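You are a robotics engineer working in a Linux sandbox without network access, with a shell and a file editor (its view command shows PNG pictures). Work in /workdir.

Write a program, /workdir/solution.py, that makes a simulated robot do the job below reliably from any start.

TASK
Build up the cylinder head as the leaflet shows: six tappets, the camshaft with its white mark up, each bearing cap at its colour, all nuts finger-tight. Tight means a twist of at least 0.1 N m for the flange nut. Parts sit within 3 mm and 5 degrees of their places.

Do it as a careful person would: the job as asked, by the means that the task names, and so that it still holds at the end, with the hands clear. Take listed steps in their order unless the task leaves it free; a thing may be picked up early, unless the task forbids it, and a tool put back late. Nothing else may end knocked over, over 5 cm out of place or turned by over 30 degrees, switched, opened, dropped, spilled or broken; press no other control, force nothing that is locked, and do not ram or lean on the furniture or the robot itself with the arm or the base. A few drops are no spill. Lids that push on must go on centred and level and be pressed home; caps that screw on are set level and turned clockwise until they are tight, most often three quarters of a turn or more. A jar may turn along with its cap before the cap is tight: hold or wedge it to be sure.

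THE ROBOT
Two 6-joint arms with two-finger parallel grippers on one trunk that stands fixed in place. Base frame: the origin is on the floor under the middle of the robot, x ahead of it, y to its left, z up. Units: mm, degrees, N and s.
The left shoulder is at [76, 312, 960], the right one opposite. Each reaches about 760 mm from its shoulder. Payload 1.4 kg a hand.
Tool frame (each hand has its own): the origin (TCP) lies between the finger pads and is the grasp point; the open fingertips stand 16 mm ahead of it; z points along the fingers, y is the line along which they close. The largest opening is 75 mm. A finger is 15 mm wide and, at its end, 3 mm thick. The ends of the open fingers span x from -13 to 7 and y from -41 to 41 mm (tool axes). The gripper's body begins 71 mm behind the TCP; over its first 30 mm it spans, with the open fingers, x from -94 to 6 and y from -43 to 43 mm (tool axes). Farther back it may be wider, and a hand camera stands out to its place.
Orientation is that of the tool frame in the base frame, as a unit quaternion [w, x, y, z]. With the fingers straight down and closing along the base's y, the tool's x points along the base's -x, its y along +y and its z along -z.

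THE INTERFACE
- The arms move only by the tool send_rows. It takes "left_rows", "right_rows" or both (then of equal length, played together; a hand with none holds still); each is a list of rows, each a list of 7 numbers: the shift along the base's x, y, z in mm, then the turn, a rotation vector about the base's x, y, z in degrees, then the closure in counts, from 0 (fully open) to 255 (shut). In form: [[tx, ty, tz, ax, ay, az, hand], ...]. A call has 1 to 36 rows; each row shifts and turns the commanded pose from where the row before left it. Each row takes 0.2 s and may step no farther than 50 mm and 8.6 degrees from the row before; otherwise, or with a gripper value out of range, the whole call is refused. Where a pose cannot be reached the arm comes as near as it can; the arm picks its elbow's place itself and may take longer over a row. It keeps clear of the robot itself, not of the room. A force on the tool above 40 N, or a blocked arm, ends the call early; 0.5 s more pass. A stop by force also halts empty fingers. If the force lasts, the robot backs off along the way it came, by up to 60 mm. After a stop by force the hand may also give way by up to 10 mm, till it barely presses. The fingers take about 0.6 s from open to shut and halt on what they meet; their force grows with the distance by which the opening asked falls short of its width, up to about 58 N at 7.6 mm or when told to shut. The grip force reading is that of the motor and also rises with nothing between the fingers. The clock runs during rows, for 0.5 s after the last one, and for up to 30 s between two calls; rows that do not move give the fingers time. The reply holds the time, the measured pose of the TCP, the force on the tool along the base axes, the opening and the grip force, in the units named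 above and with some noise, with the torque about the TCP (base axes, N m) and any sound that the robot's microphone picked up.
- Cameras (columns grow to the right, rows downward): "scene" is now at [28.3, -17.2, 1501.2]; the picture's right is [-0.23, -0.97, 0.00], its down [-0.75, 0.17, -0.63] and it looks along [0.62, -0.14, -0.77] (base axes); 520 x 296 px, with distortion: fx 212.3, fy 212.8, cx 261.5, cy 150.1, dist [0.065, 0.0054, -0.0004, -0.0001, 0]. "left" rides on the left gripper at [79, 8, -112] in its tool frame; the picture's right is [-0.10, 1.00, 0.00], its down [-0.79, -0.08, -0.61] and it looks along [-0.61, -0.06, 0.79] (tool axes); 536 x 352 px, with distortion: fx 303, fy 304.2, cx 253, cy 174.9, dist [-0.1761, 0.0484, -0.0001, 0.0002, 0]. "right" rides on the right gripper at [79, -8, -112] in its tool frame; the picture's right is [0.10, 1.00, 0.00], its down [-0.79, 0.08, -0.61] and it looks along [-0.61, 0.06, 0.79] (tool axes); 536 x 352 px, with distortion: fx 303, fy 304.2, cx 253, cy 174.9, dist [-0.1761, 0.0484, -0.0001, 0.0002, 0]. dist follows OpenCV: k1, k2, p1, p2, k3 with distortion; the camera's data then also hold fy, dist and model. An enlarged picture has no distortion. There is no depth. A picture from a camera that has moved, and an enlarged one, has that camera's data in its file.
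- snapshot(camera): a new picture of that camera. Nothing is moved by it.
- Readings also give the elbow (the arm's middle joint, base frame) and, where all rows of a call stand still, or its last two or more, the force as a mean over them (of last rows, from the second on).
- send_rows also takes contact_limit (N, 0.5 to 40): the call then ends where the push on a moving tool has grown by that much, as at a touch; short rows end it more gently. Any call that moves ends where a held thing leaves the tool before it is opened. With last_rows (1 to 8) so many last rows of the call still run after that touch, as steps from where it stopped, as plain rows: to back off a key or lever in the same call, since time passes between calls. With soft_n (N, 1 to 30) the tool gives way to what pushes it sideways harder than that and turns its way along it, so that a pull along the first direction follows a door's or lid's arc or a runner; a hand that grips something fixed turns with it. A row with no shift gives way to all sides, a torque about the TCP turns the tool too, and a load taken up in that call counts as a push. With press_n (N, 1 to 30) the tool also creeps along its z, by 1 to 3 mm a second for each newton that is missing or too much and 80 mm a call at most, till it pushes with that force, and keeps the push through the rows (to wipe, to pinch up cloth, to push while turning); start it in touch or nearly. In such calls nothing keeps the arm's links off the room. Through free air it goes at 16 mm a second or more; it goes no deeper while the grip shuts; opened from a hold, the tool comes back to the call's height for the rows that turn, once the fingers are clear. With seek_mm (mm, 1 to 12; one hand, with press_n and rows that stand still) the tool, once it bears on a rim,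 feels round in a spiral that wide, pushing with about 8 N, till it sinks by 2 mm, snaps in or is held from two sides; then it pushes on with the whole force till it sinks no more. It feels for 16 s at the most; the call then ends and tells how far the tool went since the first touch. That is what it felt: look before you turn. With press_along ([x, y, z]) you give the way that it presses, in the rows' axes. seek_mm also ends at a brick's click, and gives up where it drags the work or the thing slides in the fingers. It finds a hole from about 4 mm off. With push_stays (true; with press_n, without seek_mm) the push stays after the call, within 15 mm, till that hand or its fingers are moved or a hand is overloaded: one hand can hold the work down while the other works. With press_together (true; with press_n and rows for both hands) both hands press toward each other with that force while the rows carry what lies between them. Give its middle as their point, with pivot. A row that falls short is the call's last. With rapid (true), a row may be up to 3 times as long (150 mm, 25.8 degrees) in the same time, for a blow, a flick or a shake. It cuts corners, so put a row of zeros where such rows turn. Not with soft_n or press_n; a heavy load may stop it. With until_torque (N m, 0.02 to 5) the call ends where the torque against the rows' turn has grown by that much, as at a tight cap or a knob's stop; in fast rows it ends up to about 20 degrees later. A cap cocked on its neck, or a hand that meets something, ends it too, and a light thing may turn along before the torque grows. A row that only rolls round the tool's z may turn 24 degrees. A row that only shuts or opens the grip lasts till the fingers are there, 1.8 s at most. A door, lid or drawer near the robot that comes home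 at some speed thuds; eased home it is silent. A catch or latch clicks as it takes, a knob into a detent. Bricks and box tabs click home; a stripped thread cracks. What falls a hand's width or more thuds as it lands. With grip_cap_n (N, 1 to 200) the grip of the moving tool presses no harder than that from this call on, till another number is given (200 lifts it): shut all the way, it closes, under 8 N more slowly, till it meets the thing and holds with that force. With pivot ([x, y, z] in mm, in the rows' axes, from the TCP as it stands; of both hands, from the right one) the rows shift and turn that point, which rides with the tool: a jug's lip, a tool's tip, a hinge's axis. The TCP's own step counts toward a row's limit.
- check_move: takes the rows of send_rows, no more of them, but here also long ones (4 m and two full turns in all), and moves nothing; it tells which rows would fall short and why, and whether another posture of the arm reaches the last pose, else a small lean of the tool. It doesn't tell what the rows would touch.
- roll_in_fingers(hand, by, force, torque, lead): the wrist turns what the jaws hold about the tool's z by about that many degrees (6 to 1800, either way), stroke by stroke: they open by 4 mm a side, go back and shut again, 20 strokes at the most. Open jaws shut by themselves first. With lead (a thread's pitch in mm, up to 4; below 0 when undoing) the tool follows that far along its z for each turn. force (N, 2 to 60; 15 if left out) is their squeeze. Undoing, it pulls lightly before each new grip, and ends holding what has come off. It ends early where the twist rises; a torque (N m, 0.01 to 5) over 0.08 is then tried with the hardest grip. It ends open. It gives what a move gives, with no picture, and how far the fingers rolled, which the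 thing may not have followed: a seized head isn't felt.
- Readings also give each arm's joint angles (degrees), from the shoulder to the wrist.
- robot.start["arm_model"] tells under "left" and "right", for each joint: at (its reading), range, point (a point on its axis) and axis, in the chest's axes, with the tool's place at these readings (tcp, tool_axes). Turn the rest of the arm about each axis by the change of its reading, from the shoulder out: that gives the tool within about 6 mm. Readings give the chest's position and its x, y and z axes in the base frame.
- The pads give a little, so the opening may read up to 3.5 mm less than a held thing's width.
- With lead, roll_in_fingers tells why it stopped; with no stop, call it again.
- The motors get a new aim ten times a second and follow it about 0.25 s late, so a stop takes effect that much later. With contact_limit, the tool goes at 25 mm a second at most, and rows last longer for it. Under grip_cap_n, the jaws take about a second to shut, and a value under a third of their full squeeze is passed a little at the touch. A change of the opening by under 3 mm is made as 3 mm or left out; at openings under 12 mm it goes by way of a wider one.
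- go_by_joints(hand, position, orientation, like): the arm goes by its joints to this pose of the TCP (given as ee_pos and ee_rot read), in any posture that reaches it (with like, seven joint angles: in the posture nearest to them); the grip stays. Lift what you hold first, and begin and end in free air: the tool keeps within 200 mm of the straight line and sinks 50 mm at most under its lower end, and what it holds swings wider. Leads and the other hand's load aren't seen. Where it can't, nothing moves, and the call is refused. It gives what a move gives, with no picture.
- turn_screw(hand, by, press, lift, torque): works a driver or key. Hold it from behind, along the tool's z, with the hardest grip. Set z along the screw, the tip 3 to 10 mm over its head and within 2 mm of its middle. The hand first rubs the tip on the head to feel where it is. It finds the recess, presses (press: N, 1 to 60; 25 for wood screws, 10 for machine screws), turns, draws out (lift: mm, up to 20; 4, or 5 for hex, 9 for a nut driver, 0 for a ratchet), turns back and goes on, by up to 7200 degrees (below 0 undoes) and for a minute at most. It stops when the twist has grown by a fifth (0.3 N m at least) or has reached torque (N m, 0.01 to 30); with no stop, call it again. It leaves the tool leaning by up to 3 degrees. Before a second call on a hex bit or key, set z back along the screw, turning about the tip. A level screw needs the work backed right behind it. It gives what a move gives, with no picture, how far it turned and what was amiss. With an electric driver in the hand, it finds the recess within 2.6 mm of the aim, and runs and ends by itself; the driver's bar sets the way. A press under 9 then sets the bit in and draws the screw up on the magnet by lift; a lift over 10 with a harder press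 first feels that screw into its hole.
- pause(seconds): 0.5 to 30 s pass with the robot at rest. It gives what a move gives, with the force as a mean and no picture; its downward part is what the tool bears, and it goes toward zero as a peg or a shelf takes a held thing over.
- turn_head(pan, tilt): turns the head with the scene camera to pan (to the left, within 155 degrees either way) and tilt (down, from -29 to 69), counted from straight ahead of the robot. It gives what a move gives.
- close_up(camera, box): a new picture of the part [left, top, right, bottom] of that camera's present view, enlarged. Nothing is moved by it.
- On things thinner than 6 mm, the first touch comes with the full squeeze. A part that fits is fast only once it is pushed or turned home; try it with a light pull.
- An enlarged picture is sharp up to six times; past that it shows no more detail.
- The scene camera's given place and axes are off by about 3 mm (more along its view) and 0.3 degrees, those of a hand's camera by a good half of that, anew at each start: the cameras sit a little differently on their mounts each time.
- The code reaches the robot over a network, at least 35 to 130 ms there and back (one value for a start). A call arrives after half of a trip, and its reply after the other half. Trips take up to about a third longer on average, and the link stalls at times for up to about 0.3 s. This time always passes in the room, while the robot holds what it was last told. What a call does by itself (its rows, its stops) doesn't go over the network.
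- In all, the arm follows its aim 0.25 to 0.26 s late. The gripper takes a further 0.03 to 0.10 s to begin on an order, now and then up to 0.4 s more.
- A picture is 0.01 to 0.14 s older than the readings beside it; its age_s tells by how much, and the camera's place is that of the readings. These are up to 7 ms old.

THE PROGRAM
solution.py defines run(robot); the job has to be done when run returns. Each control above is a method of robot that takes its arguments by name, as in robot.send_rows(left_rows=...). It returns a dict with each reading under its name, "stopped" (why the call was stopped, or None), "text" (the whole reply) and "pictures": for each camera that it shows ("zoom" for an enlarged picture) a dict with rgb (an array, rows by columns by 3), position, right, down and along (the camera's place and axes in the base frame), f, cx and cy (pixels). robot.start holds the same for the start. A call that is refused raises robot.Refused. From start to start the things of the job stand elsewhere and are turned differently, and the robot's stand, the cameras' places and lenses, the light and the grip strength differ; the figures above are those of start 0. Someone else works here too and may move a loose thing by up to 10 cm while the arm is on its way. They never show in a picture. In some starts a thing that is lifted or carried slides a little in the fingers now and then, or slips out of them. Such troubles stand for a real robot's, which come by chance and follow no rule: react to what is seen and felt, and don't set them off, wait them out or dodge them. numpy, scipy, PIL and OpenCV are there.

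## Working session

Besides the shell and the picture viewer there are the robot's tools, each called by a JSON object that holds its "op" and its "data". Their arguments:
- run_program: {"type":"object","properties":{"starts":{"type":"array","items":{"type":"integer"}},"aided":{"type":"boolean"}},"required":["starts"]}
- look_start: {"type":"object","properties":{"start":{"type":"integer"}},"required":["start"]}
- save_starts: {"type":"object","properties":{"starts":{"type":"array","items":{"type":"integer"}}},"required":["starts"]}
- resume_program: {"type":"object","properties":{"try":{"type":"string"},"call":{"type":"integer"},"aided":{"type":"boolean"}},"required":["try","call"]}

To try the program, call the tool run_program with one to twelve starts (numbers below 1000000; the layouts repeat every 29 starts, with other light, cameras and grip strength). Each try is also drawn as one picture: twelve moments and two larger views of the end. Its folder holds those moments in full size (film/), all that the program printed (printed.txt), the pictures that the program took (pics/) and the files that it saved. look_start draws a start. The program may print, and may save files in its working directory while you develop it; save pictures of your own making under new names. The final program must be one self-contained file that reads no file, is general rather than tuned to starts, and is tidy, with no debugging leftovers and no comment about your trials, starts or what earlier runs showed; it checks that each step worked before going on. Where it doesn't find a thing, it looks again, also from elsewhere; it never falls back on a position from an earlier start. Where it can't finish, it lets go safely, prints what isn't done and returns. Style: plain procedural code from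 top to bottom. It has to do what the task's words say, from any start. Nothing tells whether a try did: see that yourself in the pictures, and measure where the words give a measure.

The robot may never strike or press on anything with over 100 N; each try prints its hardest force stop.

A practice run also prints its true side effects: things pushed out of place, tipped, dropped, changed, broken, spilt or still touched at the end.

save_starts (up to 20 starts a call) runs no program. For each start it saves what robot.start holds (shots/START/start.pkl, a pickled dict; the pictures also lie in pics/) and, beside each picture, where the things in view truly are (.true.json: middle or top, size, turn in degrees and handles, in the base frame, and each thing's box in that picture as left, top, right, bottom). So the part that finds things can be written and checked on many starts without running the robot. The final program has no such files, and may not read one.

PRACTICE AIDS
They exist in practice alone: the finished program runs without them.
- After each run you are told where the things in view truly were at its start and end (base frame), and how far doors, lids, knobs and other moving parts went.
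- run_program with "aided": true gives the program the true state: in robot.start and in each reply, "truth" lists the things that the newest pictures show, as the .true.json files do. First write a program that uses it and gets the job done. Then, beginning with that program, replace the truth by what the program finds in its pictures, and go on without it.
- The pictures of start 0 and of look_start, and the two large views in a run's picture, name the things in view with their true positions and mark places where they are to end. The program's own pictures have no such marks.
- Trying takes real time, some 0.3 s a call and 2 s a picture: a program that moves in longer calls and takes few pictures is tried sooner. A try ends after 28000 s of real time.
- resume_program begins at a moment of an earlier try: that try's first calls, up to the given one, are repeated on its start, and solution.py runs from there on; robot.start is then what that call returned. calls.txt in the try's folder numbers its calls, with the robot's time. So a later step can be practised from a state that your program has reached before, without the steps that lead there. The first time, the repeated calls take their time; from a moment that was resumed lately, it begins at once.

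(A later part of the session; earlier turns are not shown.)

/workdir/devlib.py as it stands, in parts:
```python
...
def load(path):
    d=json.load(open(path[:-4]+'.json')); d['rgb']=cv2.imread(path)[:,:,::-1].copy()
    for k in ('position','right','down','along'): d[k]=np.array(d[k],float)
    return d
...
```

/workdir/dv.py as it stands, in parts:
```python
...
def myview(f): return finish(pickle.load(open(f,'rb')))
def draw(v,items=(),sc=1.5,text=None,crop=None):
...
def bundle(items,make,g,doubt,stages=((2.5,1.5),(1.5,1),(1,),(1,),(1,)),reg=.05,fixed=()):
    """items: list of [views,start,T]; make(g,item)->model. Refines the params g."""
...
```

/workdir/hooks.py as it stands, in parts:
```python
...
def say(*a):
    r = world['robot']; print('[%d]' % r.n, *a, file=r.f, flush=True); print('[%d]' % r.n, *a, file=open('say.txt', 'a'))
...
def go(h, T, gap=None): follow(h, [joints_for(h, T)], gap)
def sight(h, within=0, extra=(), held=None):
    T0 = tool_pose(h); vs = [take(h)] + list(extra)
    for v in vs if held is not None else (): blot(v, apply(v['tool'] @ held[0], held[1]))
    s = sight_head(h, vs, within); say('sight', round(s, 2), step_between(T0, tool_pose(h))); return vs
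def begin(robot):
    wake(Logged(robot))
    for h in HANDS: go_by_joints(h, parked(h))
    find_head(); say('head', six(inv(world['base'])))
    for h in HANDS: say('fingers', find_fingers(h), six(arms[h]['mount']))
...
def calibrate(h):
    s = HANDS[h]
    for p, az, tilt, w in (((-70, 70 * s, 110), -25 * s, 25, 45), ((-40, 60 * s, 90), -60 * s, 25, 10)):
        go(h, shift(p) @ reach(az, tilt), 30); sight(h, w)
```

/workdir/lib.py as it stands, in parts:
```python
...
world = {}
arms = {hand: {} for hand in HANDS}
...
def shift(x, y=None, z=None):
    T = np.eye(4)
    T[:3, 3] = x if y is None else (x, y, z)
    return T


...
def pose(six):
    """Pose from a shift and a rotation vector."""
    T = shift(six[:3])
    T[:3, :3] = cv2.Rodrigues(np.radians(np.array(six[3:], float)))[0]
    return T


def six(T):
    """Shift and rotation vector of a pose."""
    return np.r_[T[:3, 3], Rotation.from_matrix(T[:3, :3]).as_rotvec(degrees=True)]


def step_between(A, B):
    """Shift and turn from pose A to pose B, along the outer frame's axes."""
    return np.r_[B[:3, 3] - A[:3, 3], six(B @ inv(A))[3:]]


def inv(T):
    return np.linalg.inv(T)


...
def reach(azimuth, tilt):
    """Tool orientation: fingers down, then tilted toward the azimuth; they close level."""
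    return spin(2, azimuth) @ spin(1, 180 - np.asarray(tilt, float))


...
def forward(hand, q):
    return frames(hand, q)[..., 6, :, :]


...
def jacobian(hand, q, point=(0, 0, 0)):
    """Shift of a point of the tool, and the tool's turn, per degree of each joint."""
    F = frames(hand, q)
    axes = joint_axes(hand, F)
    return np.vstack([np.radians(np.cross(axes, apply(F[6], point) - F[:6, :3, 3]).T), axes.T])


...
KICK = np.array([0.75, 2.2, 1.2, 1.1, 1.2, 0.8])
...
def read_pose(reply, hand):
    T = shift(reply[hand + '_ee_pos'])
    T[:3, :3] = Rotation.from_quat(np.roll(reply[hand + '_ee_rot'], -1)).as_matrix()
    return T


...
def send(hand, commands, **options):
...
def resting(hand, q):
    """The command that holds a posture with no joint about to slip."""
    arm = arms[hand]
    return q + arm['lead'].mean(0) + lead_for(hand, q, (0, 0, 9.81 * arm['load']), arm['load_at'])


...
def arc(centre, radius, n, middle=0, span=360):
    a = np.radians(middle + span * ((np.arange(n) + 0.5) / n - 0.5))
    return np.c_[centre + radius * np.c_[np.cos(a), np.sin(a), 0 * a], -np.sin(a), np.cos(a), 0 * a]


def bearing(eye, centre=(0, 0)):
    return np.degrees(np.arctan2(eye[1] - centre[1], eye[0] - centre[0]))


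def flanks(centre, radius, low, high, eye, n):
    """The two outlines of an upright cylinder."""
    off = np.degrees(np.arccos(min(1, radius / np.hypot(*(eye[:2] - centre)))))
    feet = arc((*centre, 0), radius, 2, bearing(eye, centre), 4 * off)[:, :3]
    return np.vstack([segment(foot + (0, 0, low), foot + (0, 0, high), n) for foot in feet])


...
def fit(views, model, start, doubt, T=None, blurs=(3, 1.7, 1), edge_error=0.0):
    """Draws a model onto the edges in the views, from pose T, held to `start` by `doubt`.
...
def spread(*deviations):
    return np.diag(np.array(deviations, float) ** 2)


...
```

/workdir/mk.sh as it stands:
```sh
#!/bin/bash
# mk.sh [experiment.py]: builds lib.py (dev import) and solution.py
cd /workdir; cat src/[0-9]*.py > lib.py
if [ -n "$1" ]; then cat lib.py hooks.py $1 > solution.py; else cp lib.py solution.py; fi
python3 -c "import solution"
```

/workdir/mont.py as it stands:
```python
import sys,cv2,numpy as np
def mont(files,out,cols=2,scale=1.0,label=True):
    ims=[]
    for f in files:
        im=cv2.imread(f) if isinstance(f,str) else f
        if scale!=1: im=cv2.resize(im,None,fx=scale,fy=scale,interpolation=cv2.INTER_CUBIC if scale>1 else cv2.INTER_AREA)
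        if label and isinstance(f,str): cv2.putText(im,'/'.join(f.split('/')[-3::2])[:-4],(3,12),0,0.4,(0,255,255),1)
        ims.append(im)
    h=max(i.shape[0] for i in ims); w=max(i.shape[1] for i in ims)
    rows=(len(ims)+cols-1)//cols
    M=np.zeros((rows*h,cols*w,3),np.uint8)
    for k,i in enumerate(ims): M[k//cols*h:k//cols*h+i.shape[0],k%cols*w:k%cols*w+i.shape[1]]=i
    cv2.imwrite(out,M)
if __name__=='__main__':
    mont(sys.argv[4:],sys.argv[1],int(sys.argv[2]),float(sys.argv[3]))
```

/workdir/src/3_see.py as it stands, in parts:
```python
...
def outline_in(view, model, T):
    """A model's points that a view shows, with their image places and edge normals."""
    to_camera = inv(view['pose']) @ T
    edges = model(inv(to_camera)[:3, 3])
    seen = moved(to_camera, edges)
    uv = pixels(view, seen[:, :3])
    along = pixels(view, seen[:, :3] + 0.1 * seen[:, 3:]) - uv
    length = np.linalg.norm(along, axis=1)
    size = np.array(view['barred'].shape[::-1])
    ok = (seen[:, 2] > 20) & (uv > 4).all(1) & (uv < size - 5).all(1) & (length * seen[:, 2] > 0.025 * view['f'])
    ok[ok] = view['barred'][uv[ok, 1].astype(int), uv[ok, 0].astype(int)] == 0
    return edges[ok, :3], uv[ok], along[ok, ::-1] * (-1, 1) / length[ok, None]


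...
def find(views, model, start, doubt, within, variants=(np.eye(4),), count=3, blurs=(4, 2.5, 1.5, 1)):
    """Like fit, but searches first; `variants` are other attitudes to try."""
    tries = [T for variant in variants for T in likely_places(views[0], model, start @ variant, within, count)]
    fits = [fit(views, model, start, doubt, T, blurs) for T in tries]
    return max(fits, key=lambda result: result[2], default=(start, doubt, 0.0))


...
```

```bash
cd /workdir; cat > tmp/a.py <<'E'
from dv import *
for f in sorted(glob.glob('runs/016_start2/my/*.pkl')):
    v=pickle.load(open(f,'rb'))
    if v['q'] is not None and v['n']>28: print(v['n'],v['tag'],v['q'])
print(jacobian('left',pickle.load(open('runs/016_start2/my/0045.pkl','rb'))['q'],(15.6,0,22)))
E
./py tmp/a.py; ls runs/016_start2; head -c 1500 runs/016_start2/calls.txt
```

```text
29 set_fingers [ -0.35  42.52  98.98  -2.72  70.09 -23.9 ]
31 look_at_work [ 14.97  33.8   84.    46.99  48.01 -69.5 ]
32 look_at_work [ 14.97  33.8   84.    46.99  48.01 -69.5 ]
34 look_at_work [ 14.97  34.16  89.8   39.92  47.71 -70.19]
35 look_at_work [ 14.97  34.16  89.8   39.92  47.71 -70.19]
45 look_at_work [ 14.28  35.21  91.49  37.68  45.53 -74.5 ]
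54 look_at_work [ 14.28  35.23  91.39  38.18  45.21 -76.09]
63 look_at_work [ 14.28  35.22  91.39  38.39  45.02 -77.2 ]
72 look_at_work [ 14.23  35.18  91.28  38.79  44.92 -77.99]
81 look_at_work [ 14.23  35.83  90.88  39.67  44.72 -79.69]
83 look_at_work [ 14.23  36.22  90.87  39.57  44.71 -79.6 ]
85 look_at_work [ 14.23  37.28  91.13  36.54  45.47 -70.1 ]
88 look_at_work [ 14.23  37.17  91.12  36.63  45.43 -70.1 ]
90 look_at_work [ 14.23  33.62  86.61  45.29  45.42 -70.1 ]
93 look_at [  7.54  31.31 107.42  31.11  90.78   5.  ]
[[-3.5  -2.14 -5.79 -4.12  1.17 -1.04]
 [-7.32  0.54  1.47  1.05  2.85  0.06]
 [ 0.   -7.61 -4.96 -0.9  -1.53 -0.08]
 [-0.    0.25  0.25  0.25  0.93 -0.01]
 [-0.    0.97  0.97  0.97 -0.24  0.73]
 [-1.    0.    0.    0.    0.27  0.69]]
calls.txt
film
film.png
log.txt
my
pics
printed.txt
say.txt
solution.py
1 1.5 s go_by_joints
2 2.8 s go_by_joints
3 3.9 s turn_head
4 4.0 s close_up
5 4.1 s close_up
6 4.2 s close_up
7 4.4 s close_up
8 4.5 s close_up
9 4.6 s close_up
10 8.2 s send_rows
11 8.3 s close_up
12 10.9 s send_rows
13 10.9 s close_up
14 12.3 s send_rows
15 15.2 s send_rows
16 15.3 s close_up
17 16.7 s send_rows
18 16.8 s close_up
19 18.0 s send_rows
20 19.2 s send_rows
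21 20.4 s send_rows
22 21.6 s send_rows
23 22.8 s send_rows
24 24.0 s send_rows
25 25.5 s send_rows
26 26.7 s send_rows
27 28.3 s send_rows
28 29.5 s send_rows
29 29.5 s close_up
30 33.0 s send_rows
31 33.1 s close_up
32 33.2 s close_up
33 35.1 s send_rows
34 35.2 s close_up
35 35.2 s close_up
36 36.8 s send_rows
37 38.4 s send_rows
38 39.5 s send_rows
39 40.7 s send_rows
40 41.9 s send_rows
41 43.1 s send_rows
42 44.2 s send_rows
43 45.4 s send_rows
44 46.6 s send_rows
45 46.6 s close_up
46 48.3 s send_rows
47 49.9 s send_rows
48 51.5 s send_rows
49 53.0 s send_rows
50 54.6 s send_rows
51 55.8 s send_rows
52 57.0 s send_rows
53 58.5 s send_rows
54 58.6 s close_up
55 59.9 s send_rows
56 61.1 s send_rows
57 62.2 s send_rows
58 63.4 s send_rows
59 64.8 s send_rows
60 65.9 s send_rows
61 67.1 s send_rows
62 68.4 s send_rows
63 68.5 s close_up
64 69.7 s send_rows
65 71.3 s send_rows
66 72.9 s send_rows
67 74.4 s send_rows
68 76.0 s send_rows
69 77.2 s send_rows
70 78.5 s send_rows
71 79.7 s send_rows
72 79.7 s close_up
73 81.4 s send_rows
74 82.9 s send_rows
75 84.5 s send_rows
76 86.1 s send_rows
77 87.7 s sen
```

```bash
cd /workdir
cat > exp_h.py <<'E'
def shake(h, centre, pattern, hi, lo, n):
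    amp = np.linspace(hi, lo, n)
    cmds = [centre + KICK * a * np.array([pattern[(k + p) % len(pattern)] for p in (0, 1, 0, 1, 0, 1)]) for k, a in enumerate(amp)]
    send(h, [(c, arms[h]['asked']) for c in cmds + [centre]])
def raw(h):
    r = world['robot'].last; q = np.delete(r[h + '_joint angles'], 2)
    weight = np.array([1 / 0.08] * 3 + [1 / 0.06] * 3)
    A = np.vstack([jacobian(h, q) * weight[:, None], np.eye(6) / 0.03])
    return q + np.linalg.lstsq(A, np.r_[step_between(forward(h, q), read_pose(r, h)) * weight, np.zeros(6)], rcond=None)[0]
def run(robot):
    begin(robot); h = 'left'; arm = arms[h]; calibrate(h); rng = np.random.default_rng(1); out = []
    for T in (shift(0, 100, 80) @ reach(-90, 45), shift(-24, 0, 110) @ reach(-30, 15)):
        go(h, T, 30); sight(h, 10); q0 = arm['q'].copy()
        for name, spec in (('A', ((1, 0, -1, 0), 1.7, 0.8, 16)), ('B', ((1, -1), 2.2, 1.0, 12)), ('C', ((1, 1, -1, -1), 1.4, 0.6, 16))):
            bias = np.zeros(6)
            for k in range(4):
                target = q0 + rng.normal(0, 0.4, 6)
                for it in range(3):
                    shake(h, target + bias, *spec); e = raw(h) - target; out.append((name, k, it, e, bias.copy()))
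                    bias -= e * (1 if k + it == 0 else 0.6)
                    say(name, k, it, e, (jacobian(h, q0) @ e)[:3])
    pickle.dump(out, open('out.pkl', 'wb'))
E
./mk.sh exp_h.py
```

```text
(no output)
```

{"op": "run_program", "data": {"starts": [2]}}

```text
start 2: the program ran to its end; ended at 341 s after 88 calls; force stops 0; side effects: none; picture: runs/017_start2/film.png
truly, at the start (base frame, mm): bucket tappet middle [380.0, 216.0, 752.0], turned -10.0 degrees; bucket tappet middle [391.0, 313.0, 752.0], turned -40.0 degrees; bucket tappet middle [323.0, 373.0, 752.0], turned 35.0 degrees; bucket tappet middle [429.0, 257.0, 752.0], turned -99.0 degrees; bucket tappet middle [588.0, 260.0, 752.0], turned 17.0 degrees; bucket tappet middle [505.0, 313.0, 752.0], turned 106.0 degrees; camshaft middle [266.0, -230.0, 775.0], turned -97.0 degrees; red-marked bearing cap middle [459.0, -261.0, 749.0], turned -144.0 degrees; yellow-marked bearing cap middle [611.0, -363.0, 749.0], turned 130.0 degrees; blue-marked bearing cap middle [535.0, -219.0, 749.0], turned 164.0 degrees; flange nut middle [278.0, 191.0, 745.0], turned -119.0 degrees; flange nut middle [270.0, 261.0, 745.0], turned -46.0 degrees; flange nut middle [250.0, 357.0, 745.0], turned 82.0 degrees; flange nut middle [237.0, 129.0, 745.0], turned -69.0 degrees; flange nut middle [328.0, 210.0, 745.0], turned 6.0 degrees; flange nut middle [302.0, 312.0, 745.0], turned -121.0 degrees
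truly, at the end (base frame, mm): bucket tappet middle [380.0, 216.0, 752.0], turned -10.0 degrees; bucket tappet middle [391.0, 313.0, 752.0], turned -40.0 degrees; bucket tappet middle [323.0, 373.0, 752.0], turned 35.0 degrees; bucket tappet middle [429.0, 257.0, 752.0], turned -99.0 degrees; bucket tappet middle [588.0, 260.0, 752.0], turned 17.0 degrees; camshaft middle [266.0, -230.0, 775.0], turned -97.0 degrees; red-marked bearing cap middle [459.0, -261.0, 749.0], turned -144.0 degrees; yellow-marked bearing cap middle [611.0, -363.0, 749.0], turned 130.0 degrees; blue-marked bearing cap middle [535.0, -219.0, 749.0], turned 164.0 degrees; flange nut middle [278.0, 191.0, 745.0], turned -119.0 degrees; flange nut middle [270.0, 261.0, 745.0], turned -46.0 degrees; flange nut middle [250.0, 357.0, 745.0], turned 82.0 degrees; flange nut middle [237.0, 129.0, 745.0], turned -69.0 degrees; flange nut middle [328.0, 210.0, 745.0], turned 6.0 degrees; flange nut middle [302.0, 312.0, 745.0], turned -121.0 degrees; leaflet middle [692.0, 9.0, 873.0], turned -94.0 degrees
```

```bash
cd /workdir; tail -n +5 runs/017_start2/say.txt | cut -c1-100 | sed 's/  */ /g'
```

```text
[12] sight 0.59 [0.46 1.62 1. 0.29 0.09 0.34]
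[14] sight 0.56 [0.33 1.11 0.87 0.22 0.61 0.09]
[15] A 0 0 [ 0.04 0.15 -0.19 0.17 0.02 0.21] [-0.18 -0.23 -0.36]
[16] A 0 1 [-0.03 -0.24 0.47 -0.08 0.02 -0.08] [-1.47 0.75 -0.56]
[17] A 0 2 [ 0.05 0.25 0.23 -0.32 0. 0. ] [-0.3 -0.36 -2.85]
[18] A 1 0 [-0.1 -0.25 0.84 -0.43 0.06 -0.23] [-1.45 1.47 -2.15]
[19] A 1 1 [-0.05 0.04 -0.56 0.39 0.07 -0.02] [1.38 0.22 2.14]
[20] A 1 2 [ 0.07 0.15 -0.11 0.04 -0. 0.28] [-0.28 -0.6 -0.65]
[21] A 2 0 [ 0.12 -0.4 0.35 0.15 -0.02 0.11] [-2.31 -0.39 1.15]
[22] A 2 1 [-0.09 -0.03 0.25 -0.09 -0.06 -0.47] [-0.16 0.75 -0.89]
[23] A 2 2 [-0.03 0.51 -0.86 0.34 0.05 -0.08] [ 2.48 -0.26 0.15]
[24] A 3 0 [ 0.01 0.09 0.2 -0.39 -0.04 0.19] [ 0.21 -0.29 -1.38]
[25] A 3 1 [ 0.01 -0.77 0.96 -0.29 0.08 -0.01] [-2.6 0.83 1.08]
[26] A 3 2 [ 0.09 0.27 -0.55 -0.02 -0.03 0.1 ] [ 1.93 -1.37 0.79]
[27] B 0 0 [-0.13 0.15 0.12 0.13 0.09 0.02] [-0.6 1.46 -1.95]
[28] B 0 1 [ 0.07 -0.11 0.64 -0.42 -0.13 -0.18] [-1.53 -0.49 -1.91]
[29] B 0 2 [ 0.09 0.2 -0.22 0.13 -0.02 0.11] [-0.05 -0.85 -0.43]
[30] B 1 0 [-0.12 -0.22 0.23 0.1 0.11 0.04] [-0.72 1.49 0.32]
[31] B 1 1 [ 0. 0.2 -0.61 0.14 -0.08 -0.18] [ 2.15 -0.81 1.56]
[32] B 1 2 [ 0.26 -0.35 1.03 -0.74 0.11 0.23] [-2.64 -1.15 -2.18]
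[33] B 2 0 [ 0.12 0.32 -0.47 0.28 0.06 0.06] [ 0.38 -0.96 -0.38]
[34] B 2 1 [-0.18 0.05 -0.2 0.03 -0.05 -0.14] [1.46 0.98 0.72]
[35] B 2 2 [-0.01 -0.11 -0.01 -0.06 0.07 -0.03] [0.51 0.15 0.88]
[36] B 3 0 [ 0.03 -0.01 0.25 0.17 -0.14 0.02] [-2.06 -0.08 -1.15]
[37] B 3 1 [-0.11 -0.33 0.31 0.23 0.07 0.01] [-1.57 1.5 0.66]
[38] B 3 2 [ 0.13 0.32 -0.59 0.06 0.03 0.12] [ 1.68 -1.48 0.46]
[39] C 0 0 [-0.09 -0.09 0.93 -0.3 0.09 -0.4 ] [-2.33 1.7 -3.87]
[40] C 0 1 [-0.18 -0.09 -0.25 0.23 -0.1 -0.02] [0.93 0.99 1.94]
[41] C 0 2 [ 0.12 0.43 -0.07 -0.1 0.01 0.38] [-0.38 -0.9 -2.83]
[42] C 1 0 [ 0.14 0.09 -0.02 -0.33 -0.04 0.01] [ 0.72 -1.44 -0.26]
[43] C 1 1 [-0.04 -0.12 0.08 -0.32 0.06 0.12] [1.01 0.18 0.63]
[44] C 1 2 [ 0.23 -0.23 0.09 0.08 0.17 0.32] [-1.35 -1.08 1.04]
[45] C 2 0 [-0.13 0.46 -1.04 0.82 -0.1 -0.22] [1.81 0.32 1.27]
[46] C 2 1 [ 0.16 -0.06 0.55 -0.08 0.11 -0.02] [-2.62 -0.27 -2.45]
[47] C 2 2 [-0.16 0.66 -0.61 0.16 -0.2 -0.32] [ 2.21 0.25 -1.76]
[48] C 3 0 [ 0.17 -0.25 -0.15 -0.08 0.08 0.32] [ 0.47 -1.36 2.6 ]
[49] C 3 1 [-0.03 0.27 -0.19 -0.02 -0.11 -0.09] [ 0.78 -0.23 -0.94]
[50] C 3 2 [-0.12 0.04 -0.1 -0.22 -0.01 -0.08] [1.7 0.48 0.41]
[52] sight 0.6 [ 0.38 0.32 2.05 -0.02 -0.15 -0.02]
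[53] A 0 0 [ 0.01 0.24 -0.43 0.18 -0.14 -0.01] [ 0.13 -0.69 -0.07]
[54] A 0 1 [ 0.07 -0.12 0.3 -0.41 -0.03 -0.01] [ 0.22 -1.02 -0.23]
[55] A 0 2 [-0.13 0.85 -1.49 0.82 -0.02 -0.02] [ 1.4 0.22 -0.44]
[56] A 1 0 [ 0.13 -0.16 -0.19 0.22 0.1 0.06] [-0.76 -0.53 2.16]
[57] A 1 1 [ 0.07 0.31 -1.11 0.59 0.08 0.08] [ 0.47 -0.9 2.36]
[58] A 1 2 [-0.04 -0.66 2.2 -1.01 -0. -0.02] [-1.78 1.78 -4.43]
[59] A 2 0 [-0.11 -0.36 0.87 -0.59 -0.14 -0.27] [ 0.33 0.67 -0.85]
[60] A 2 1 [ 0.05 0.31 -0.44 0.42 0.06 0.1 ] [-0.59 0.02 -0.68]
[61] A 2 2 [-0.01 0.96 -0.73 0.8 0.06 -0.01] [-0.89 1.05 -4.85]
[62] A 3 0 [ 0.16 -0.42 0.12 -0.59 0.02 0.09] [ 0.96 -2.45 3.14]
[63] A 3 1 [-0.06 -0.44 -0.74 -0.01 0.02 -0.09] [ 2.38 -1.07 7.11]
[64] A 3 2 [ 0.06 0.1 -0.75 0.52 0.01 0.1 ] [-0.21 -0.49 2.5 ]
[65] B 0 0 [-0.02 1.04 -0.01 -0.15 -0.1 -0.04] [ 0.22 -0.32 -8.52]
[66] B 0 1 [ 0.19 -0.9 0.17 -0.14 -0.03 0.17] [-0.85 -1.64 6.67]
[67] B 0 2 [-0.23 -0.61 0.88 -0.08 -0.09 -0.12] [-0.67 2.87 0.98]
[68] B 1 0 [ 0.05 0.65 -1.39 0.63 0.09 0.01] [ 1.13 -1.05 0.86]
[69] B 1 1 [-0.05 -0.58 2.71 -1.04 -0.01 0.01] [-2.9 2.76 -7.44]
[70] B 1 2 [ 0.11 0.36 -1.82 0.48 0.05 0.13] [ 2.31 -2.96 5.39]
[71] B 2 0 [-0.06 0.94 -1.45 0.51 0.02 -0.24] [ 2.17 -0.72 -1.22]
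[72] B 2 1 [-0.02 -0.78 0.29 0.11 0. 0.06] [-0.83 0.86 5.04]
[73] B 2 2 [ 0.17 -0.12 1.4 -0.43 -0.07 0.24] [-3.14 0.12 -5.43]
[74] B 3 0 [-0.01 0.53 -1.01 0.5 0.07 -0.16] [ 0.98 -0.24 0.13]
[75] B 3 1 [ 0.06 -1.41 1.98 -0.99 0.05 0.24] [-1.59 0.6 2.82]
[76] B 3 2 [-0.26 0.23 -1.3 0.52 -0.16 -0.37] [2.72 0.55 3.99]
[77] C 0 0 [ 0.14 -0.26 1.57 -1. -0.08 -0.01] [-1.39 -0.72 -4.8 ]
[78] C 0 1 [-0.22 0.75 -2.11 1.13 -0.08 -0.02] [2.34 0.33 3.21]
[79] C 0 2 [ 0.13 0.07 -1.3 0.54 0.1 -0.08] [ 0.96 -1.67 5.24]
[80] C 1 0 [-0.09 0.27 1.21 -0.33 -0.04 0.09] [-1.62 1.98 -7.73]
[81] C 1 1 [ 0.01 0.91 -0.77 0.27 -0.03 -0.21] [ 0.76 -0.64 -4.04]
[82] C 1 2 [-0.06 -0.14 -1.68 1.09 -0.02 -0.01] [ 0.87 -0.1 8.57]
[83] C 2 0 [-0.12 -0.37 -0.9 -0.14 -0.04 -0.02] [ 3.33 -1.44 7.28]
[84] C 2 1 [ 0.19 -0.37 2.09 -0.56 -0.05 0.27] [-4.45 0.97 -6.44]
[85] C 2 2 [-0.16 -0.13 -0.44 0.14 -0.03 -0.2 ] [1.55 0.64 3.12]
[86] C 3 0 [ 0.18 -0.58 -0.45 -0.4 0.07 0.11] [ 1.73 -3.16 7.07]
[87] C 3 1 [0.14 0.87 0.54 0.12 0.06 0.22] [-2.65 0.56 -9.78]
[88] C 3 2 [-0.09 0.62 -0.77 0.47 0.07 -0.19] [ 0.88 0.69 -1.68]
```

```bash
cd /workdir; cat > exp_h.py <<'E'
def shake(h, centre, mask, pattern, hi, lo, n):
    amp = np.linspace(hi, lo, n)
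    cmds = [centre + mask * KICK * a * np.array([pattern[(k + p) % len(pattern)] for p in (0, 0, 0, 1, 0, 1)]) for k, a in enumerate(amp)]
    send(h, [(c, arms[h]['asked']) for c in cmds + [centre]])
def raw(h):
    r = world['robot'].last; q = np.delete(r[h + '_joint angles'], 2)
    weight = np.array([1 / 0.08] * 3 + [1 / 0.06] * 3)
    A = np.vstack([jacobian(h, q) * weight[:, None], np.eye(6) / 0.03])
    return q + np.linalg.lstsq(A, np.r_[step_between(forward(h, q), read_pose(r, h)) * weight, np.zeros(6)], rcond=None)[0]
def run(robot):
    begin(robot); h = 'left'; arm = arms[h]; calibrate(h); rng = np.random.default_rng(1); out = []
    mask = np.array([1, 0, 0, 1, 1, 1.])
    for T in (shift(0, 100, 80) @ reach(-90, 45), shift(-24, 0, 110) @ reach(-30, 15)):
        go(h, T, 30); sight(h, 10); q0 = raw(h)
        for name, spec in (('A', ((1, 0, -1, 0), 1.7, 0.8, 16)), ('B', ((1, 0, -1, 0), 1.6, 0.7, 28)), ('C', ((1, -1), 2.0, 0.9, 20))):
            bias = np.zeros(6)
            for k in range(4):
                target = np.where(mask, q0 + rng.normal(0, 0.4, 6), raw(h))
                for it in range(3):
                    shake(h, resting(h, target) + bias, mask, *spec); e = raw(h) - target; out.append((name, k, it, e, bias.copy()))
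                    bias -= mask * e * (1 if k + it == 0 else 0.5)
                    say(name, k, it, e, (jacobian(h, q0) @ e)[:3])
    pickle.dump(out, open('out.pkl', 'wb'))
E
./mk.sh exp_h.py
```

```text
(no output)
```

{"op": "run_program", "data": {"starts": [2]}}

```text
start 2: the program ran to its end; ended at 399 s after 88 calls; force stops 0; side effects: none; picture: runs/018_start2/film.png
truly, at the start (base frame, mm): bucket tappet middle [380.0, 216.0, 752.0], turned -10.0 degrees; bucket tappet middle [391.0, 313.0, 752.0], turned -40.0 degrees; bucket tappet middle [323.0, 373.0, 752.0], turned 35.0 degrees; bucket tappet middle [429.0, 257.0, 752.0], turned -99.0 degrees; bucket tappet middle [588.0, 260.0, 752.0], turned 17.0 degrees; bucket tappet middle [505.0, 313.0, 752.0], turned 106.0 degrees; camshaft middle [266.0, -230.0, 775.0], turned -97.0 degrees; red-marked bearing cap middle [459.0, -261.0, 749.0], turned -144.0 degrees; yellow-marked bearing cap middle [611.0, -363.0, 749.0], turned 130.0 degrees; blue-marked bearing cap middle [535.0, -219.0, 749.0], turned 164.0 degrees; flange nut middle [278.0, 191.0, 745.0], turned -119.0 degrees; flange nut middle [270.0, 261.0, 745.0], turned -46.0 degrees; flange nut middle [250.0, 357.0, 745.0], turned 82.0 degrees; flange nut middle [237.0, 129.0, 745.0], turned -69.0 degrees; flange nut middle [328.0, 210.0, 745.0], turned 6.0 degrees; flange nut middle [302.0, 312.0, 745.0], turned -121.0 degrees
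truly, at the end (base frame, mm): bucket tappet middle [380.0, 216.0, 752.0], turned -10.0 degrees; bucket tappet middle [391.0, 313.0, 752.0], turned -40.0 degrees; bucket tappet middle [323.0, 373.0, 752.0], turned 35.0 degrees; bucket tappet middle [429.0, 257.0, 752.0], turned -99.0 degrees; bucket tappet middle [588.0, 260.0, 752.0], turned 17.0 degrees; camshaft middle [266.0, -230.0, 775.0], turned -97.0 degrees; red-marked bearing cap middle [459.0, -261.0, 749.0], turned -144.0 degrees; yellow-marked bearing cap middle [611.0, -363.0, 749.0], turned 130.0 degrees; blue-marked bearing cap middle [535.0, -219.0, 749.0], turned 164.0 degrees; flange nut middle [278.0, 191.0, 745.0], turned -119.0 degrees; flange nut middle [270.0, 261.0, 745.0], turned -46.0 degrees; flange nut middle [250.0, 357.0, 745.0], turned 82.0 degrees; flange nut middle [237.0, 129.0, 745.0], turned -69.0 degrees; flange nut middle [328.0, 210.0, 745.0], turned 6.0 degrees; flange nut middle [302.0, 312.0, 745.0], turned -121.0 degrees; leaflet middle [692.0, 9.0, 873.0], turned -94.0 degrees
```

```bash
cd /workdir; cat > tmp/a.py <<'E'
from dv import *
o=pickle.load(open(sorted(glob.glob('runs/*/out.pkl'))[-1],'rb'))
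for i in range(0,len(o),12):
    e=np.array([x[3] for x in o[i:i+12]]); print(o[i][0],'first',e[0],'rms',np.sqrt((e[1:]**2).mean(0)),'bias',o[i+11][4])
E
./py tmp/a.py; sed -n 8,19p runs/018_start2/say.txt | sed 's/  */ /g'
```

```text
A first [ 0.04 -0.04 -0.09  0.36  0.02 -0.08] rms [0.06 0.03 0.08 0.27 0.06 0.14] bias [-0.09  0.    0.    0.15  0.07 -0.07]
B first [ 0.12 -0.01 -0.   -0.23 -0.    0.03] rms [0.09 0.04 0.08 0.16 0.05 0.1 ] bias [-0.19  0.    0.    0.03  0.08 -0.19]
C first [ 0.15  0.02 -0.18 -0.06 -0.22  0.11] rms [0.07 0.04 0.31 0.24 0.07 0.14] bias [-0.19  0.    0.   -0.18  0.19 -0.12]
A first [ 0.04 -0.03 -1.22  0.33 -0.24  0.06] rms [0.07 0.02 0.43 0.33 0.06 0.09] bias [-0.15  0.    0.    0.05  0.25 -0.13]
B first [ 0.17 -0.05  0.02 -0.11 -0.23  0.14] rms [0.06 0.17 0.74 0.24 0.08 0.1 ] bias [-0.09  0.    0.   -0.19  0.37 -0.16]
C first [ 0.2   0.19  0.23 -0.26 -0.3   0.29] rms [0.05 0.34 0.9  0.42 0.05 0.08] bias [-0.16  0.    0.   -0.18  0.26 -0.34]
[16] A 0 1 [-0.04 -0.02 -0.08 -0.15 -0.08 0.02] [ 0.95 -0.17 0.77]
[17] A 0 2 [ 0.04 -0.04 -0.07 -0.54 -0.06 0.24] [ 1.99 -1.08 1.13]
[18] A 1 0 [-0.04 -0.05 0.04 -0.06 0. -0.11] [0.31 0.29 0.19]
[19] A 1 1 [-0.04 -0.04 0.02 0.29 -0. 0.07] [-1.06 0.61 -0. ]
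[20] A 1 2 [ 0.07 -0.05 0.03 -0.26 -0.01 -0.01] [ 0.6 -0.8 0.38]
[21] A 2 0 [ 0.1 -0.02 0.04 0.27 0.06 0.31] [-1.68 -0.26 -0.34]
[22] A 2 1 [-0.03 -0.01 0.06 -0.13 -0.03 -0.18] [ 0.45 0.11 -0.11]
[23] A 2 2 [ 0.05 0. 0.06 -0.03 0.09 -0.07] [-0.17 -0.1 -0.41]
[24] A 3 0 [-0.04 -0.04 0.05 -0.4 -0.12 -0.08] [ 1.37 -0.37 0.49]
[25] A 3 1 [ 0.03 -0.04 0.17 0.01 -0.04 0.09] [-0.99 -0.13 -0.5 ]
[26] A 3 2 [ 0.12 -0.02 0.09 0.32 0.07 0.02] [-1.97 -0.23 -0.69]
[27] B 0 0 [ 0.12 -0.01 -0. -0.23 -0. 0.03] [ 0.42 -1.14 0.25]
```

```bash
cd /workdir
cat > tmp/a.py <<'E'
from dv import *
ims=[]
for n in (29,45,85,88,90,16):
    v=myview('runs/016_start2/my/%04d.pkl'%n)
    T0={29:v['tool']@pose([14.48,-0.22,21.78,0.75,-134.96,-0.5]),45:shift(1.8,101.9,3.5),85:shift(0,102,-9),88:shift(0,101,-12),90:shift(0,100,-12),16:shift(108.8,261.1,-88)}[n]
    T,_,s=fit([v],tappet_model,T0,spread(2,2,2,2,2,.1))
    print(n,six(T),s,v['f']); ims.append(draw(v,[(tappet_model,T)],1.0,n))
mont(ims,'tmp/a.png',3)
E
./py tmp/a.py
```

```text
29 [108.02 264.8  -60.54   0.79   0.38 -29.98] 0.4897649917668057 1085.8
45 [  2.42 101.56   4.14   0.25  -3.1   -0.  ] 0.6492832940718073 752.1
85 [-0.38 99.24 -9.81  0.61  0.42 -0.  ] 0.3931550635425931 750.3
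88 [  0.27 102.2  -12.01   1.04  -0.31  -0.  ] 0.3602071404737118 753.4
90 [  0.17  99.08 -11.74   0.63  -0.49  -0.  ] 0.38576642963580965 731.7
16 [108.94 261.12 -88.02   1.03  -0.27  -0.  ] 0.5918716186653356 822.6
```

View /workdir/tmp/a.png

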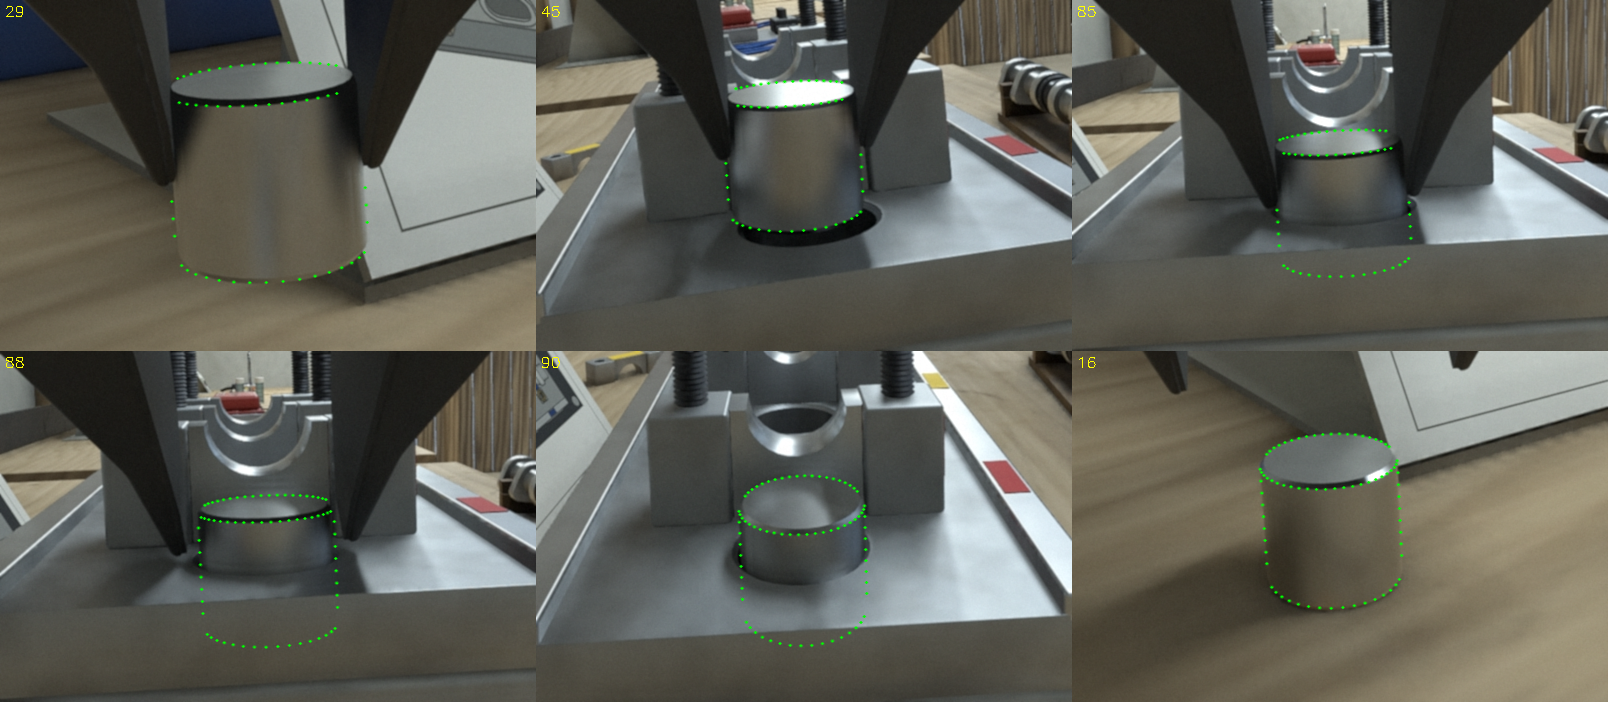

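```bash
cd /workdir; cat > tmp/a.py <<'E'
from dv import *
def make(g,it):
    def model(eye):
        near=bearing(eye)
        return np.vstack([arc((0,0,g['z1']),13,20,near,160),arc((0,0,g['H']),g['rt'],36),arc((0,0,g['z0']),13,14,near,150),flanks((0,0),13,2,22,eye,10)])
    return model
items=[]
held=pose([15.5,-0.1,22,0.75,-134.96,-0.5])
for n in (29,31,34,45,54,63,72,16,18):
    v=myview('runs/016_start2/my/%04d.pkl'%n)
    T0={16:shift(108.8,261.1,-88),18:shift(107.2,264.7,-87.3)}.get(n,v['tool']@held)
    items.append([[v],T0,T0])
g=bundle(items,make,dict(z1=23,H=24,rt=12.2,z0=.5),spread(3,3,3,2,2,.1),stages=((2.5,1.5),(1.5,1),(1,),(1,),(1,),(1,)))
for it in items: print(it[0][0]['n'],six(inv(it[0][0]['tool'])@it[2]),six(it[2])[:3])
mont([draw(it[0][0],[(make(g,it),it[2])],3,it[0][0]['n'],(700,760)) for it in (items[0],items[3])],'tmp/a.png',2)
E
./py tmp/a.py
```

```text
{'z1': 23.03, 'H': 23.59, 'rt': 12.04, 'z0': 0.32} support [0.42 0.49 0.54 0.56 0.52 0.55 0.55 0.56 0.5 ]
29 [  11.97   -0.08   25.09    1.   -138.47    0.09] [111.35 262.69 -61.1 ]
31 [  13.41   -0.11   25.15    1.14 -137.14    0.44] [ 2.15 99.58 39.79]
34 [  14.6    -0.04   22.93    1.01 -134.41    0.12] [  0.06 100.28  14.65]
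45 [  14.46    0.24   23.08    1.   -134.55    0.12] [ 1.89 99.66  4.08]
54 [  14.7     0.03   22.67    0.91 -134.57   -0.12] [ 1.57 99.99  4.29]
63 [  14.63    0.07   22.77    0.97 -134.59    0.02] [ 1.87 99.73  4.5 ]
72 [  14.57    0.1    22.82    0.98 -134.65    0.06] [ 1.83 99.97  5.22]
16 [  29.23   -0.61   49.25  -35.08 -133.52   14.24] [109.42 260.81 -87.75]
18 [  11.48    1.62   23.24  -35.27 -133.16   14.27] [108.65 264.11 -87.29]
```

View /workdir/tmp/a.png

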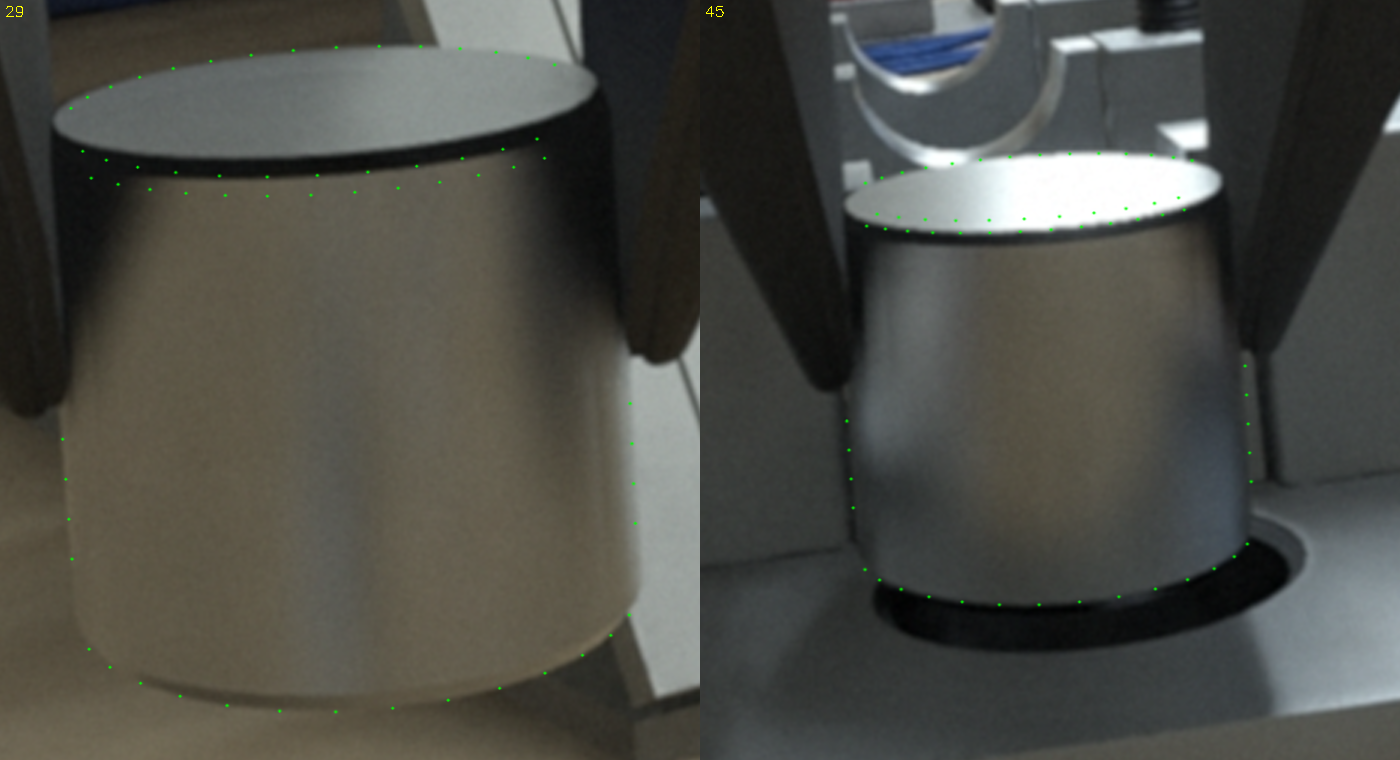

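```bash
cd /workdir; sed -i 's/> 0.025 \* view/> 0.012 * view/' src/3_see.py; ./mk.sh; cat > tmp/a.py <<'E'
from dv import *
def make(g,it):
    def model(eye):
        near=bearing(eye)
        return np.vstack([arc((0,0,g['z1']),13,14,near,140),arc((0,0,g['H']),g['rt'],48,near),arc((0,0,g['z0']),13,14,near,150),flanks((0,0),13,2,22,eye,10)])
    return model
items=[]; g=dict(z1=23.4,H=24,rt=12.4,z0=.6)
held=pose([14.5,-0.1,22.8,0.75,-134.96,-0.5])
for n in (29,31,34,45,54,63,72,16,18):
    v=myview('runs/016_start2/my/%04d.pkl'%n); v['barred'][:]=0
    T0={16:shift(108.8,261.1,-88),18:shift(107.2,264.7,-87.3)}.get(n,v['tool']@held)
    T=find([v],make(g,0),T0,spread(3,3,3,1,1,.1),2,count=4,blurs=(2,1.3,1))[0]
    items.append([[v],T0,T])
g=bundle(items,make,g,spread(3,3,3,1,1,.1),stages=((1.5,1),(1,),(1,),(1,),(1,)))
for it in items: print(it[0][0]['n'],six(inv(it[0][0]['tool'])@it[2]),six(it[2])[:3])
mont([draw(it[0][0],[(make(g,it),it[2])],3,it[0][0]['n'],(700,760)) for it in (items[0],items[3])],'tmp/a.png',2)
E
./py tmp/a.py
```

```text
{'z1': 19.04, 'H': 19.79, 'rt': 12.47, 'z0': -3.37} support [0.15 0.17 0.2  0.18 0.25 0.18 0.16 0.14 0.15]
29 [  12.65   -0.13   24.84    0.62 -134.95   -0.81] [110.75 262.98 -61.4 ]
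31 [  13.19   -0.16   25.08    0.85 -134.79   -0.25] [ 2.1  99.47 39.99]
34 [  13.77    0.05   25.95    0.78 -134.21   -0.42] [ 0.19 97.57 13.08]
45 [  13.71    0.12   25.76    0.87 -134.45   -0.2 ] [ 1.74 97.21  2.77]
54 [  13.85    0.21   25.63    1.02 -134.69    0.16] [ 1.67 97.25  2.88]
63 [  14.03    0.11   25.44    0.85 -134.92   -0.26] [ 1.84 97.36  3.1 ]
72 [  13.68   -0.01   25.71    0.79 -134.6    -0.4 ] [ 1.59 97.27  3.88]
16 [  27.98   -0.71   48.86  -34.85 -132.42   14.36] [109.92 260.4  -86.6 ]
18 [  10.98    1.55   24.6   -35.1  -131.89   14.16] [109.76 263.41 -87.92]
```

View /workdir/tmp/a.png

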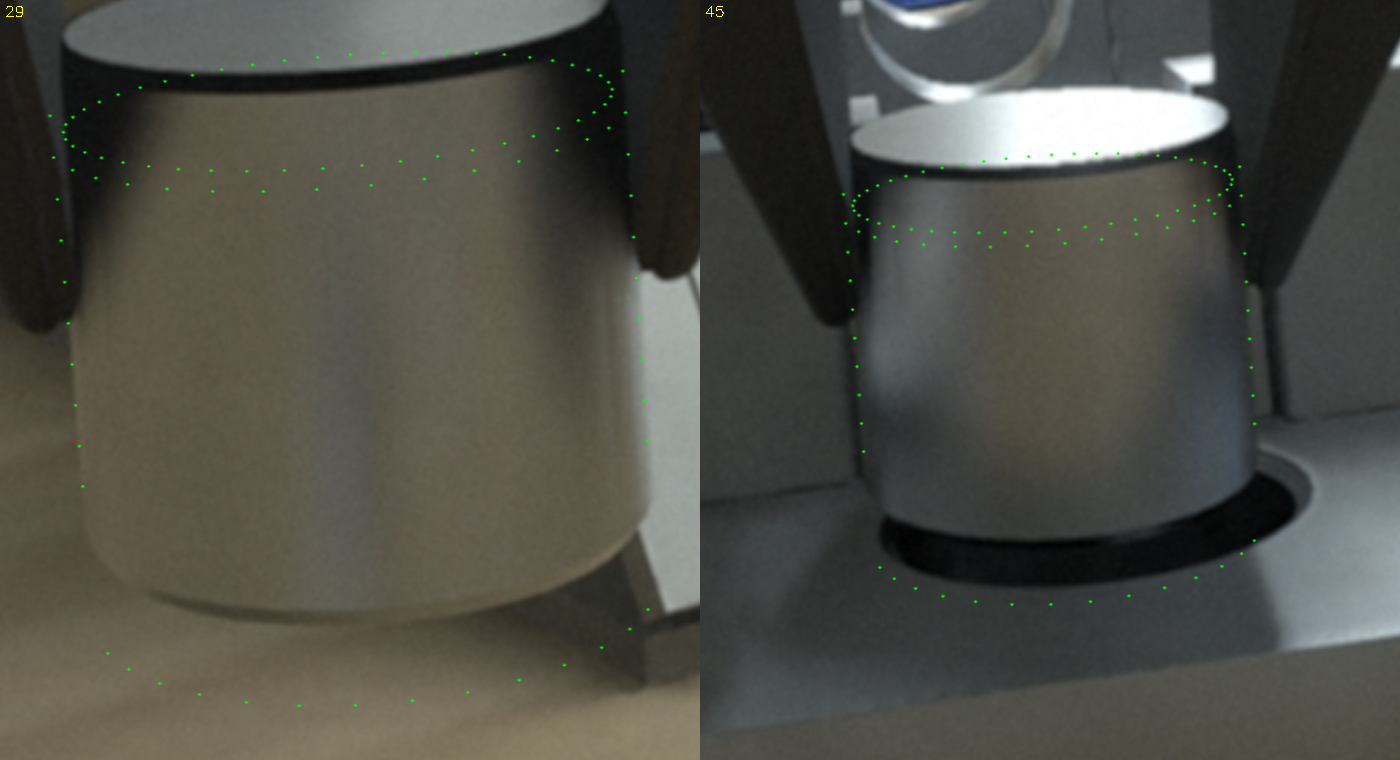

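```bash
cd /workdir; sed -i "s/stages=((1.5,1),(1,),(1,),(1,),(1,)))/stages=((1.5,1),(1,),(1,),(1,),(1,)),fixed=('H',),reg=2)/; s/z0=.6)/z0=.5)/" tmp/a.py; ./py tmp/a.py
```

```text
{'z1': 23.35, 'H': 24.0, 'rt': 12.27, 'z0': 0.76} support [0.61 0.48 0.66 0.68 0.66 0.66 0.66 0.58 0.47]
29 [  12.13   -0.16   25.27    0.81 -136.19   -0.36] [111.32 262.62 -61.34]
31 [  13.53   -0.19   25.46    0.84 -134.97   -0.29] [ 2.07 99.45 39.48]
34 [  13.22    0.09   26.      0.96 -136.39   -0.01] [ 0.23 97.14 13.43]
45 [  13.41    0.12   25.69    0.96 -136.42   -0.01] [ 1.72 97.05  3.03]
54 [  13.42    0.16   25.65    1.02 -136.52    0.13] [ 1.59 96.94  3.17]
63 [  13.42    0.13   25.66    0.99 -136.47    0.07] [ 1.8  96.79  3.4 ]
72 [  13.42    0.1    25.64    0.96 -136.49    0.  ] [ 1.67 97.13  4.13]
16 [  29.46   -0.65   49.89  -34.96 -132.99   14.34] [109.64 260.64 -88.37]
18 [  11.26    1.62   24.28  -35.16 -132.88   14.42] [109.42 263.67 -87.88]
```

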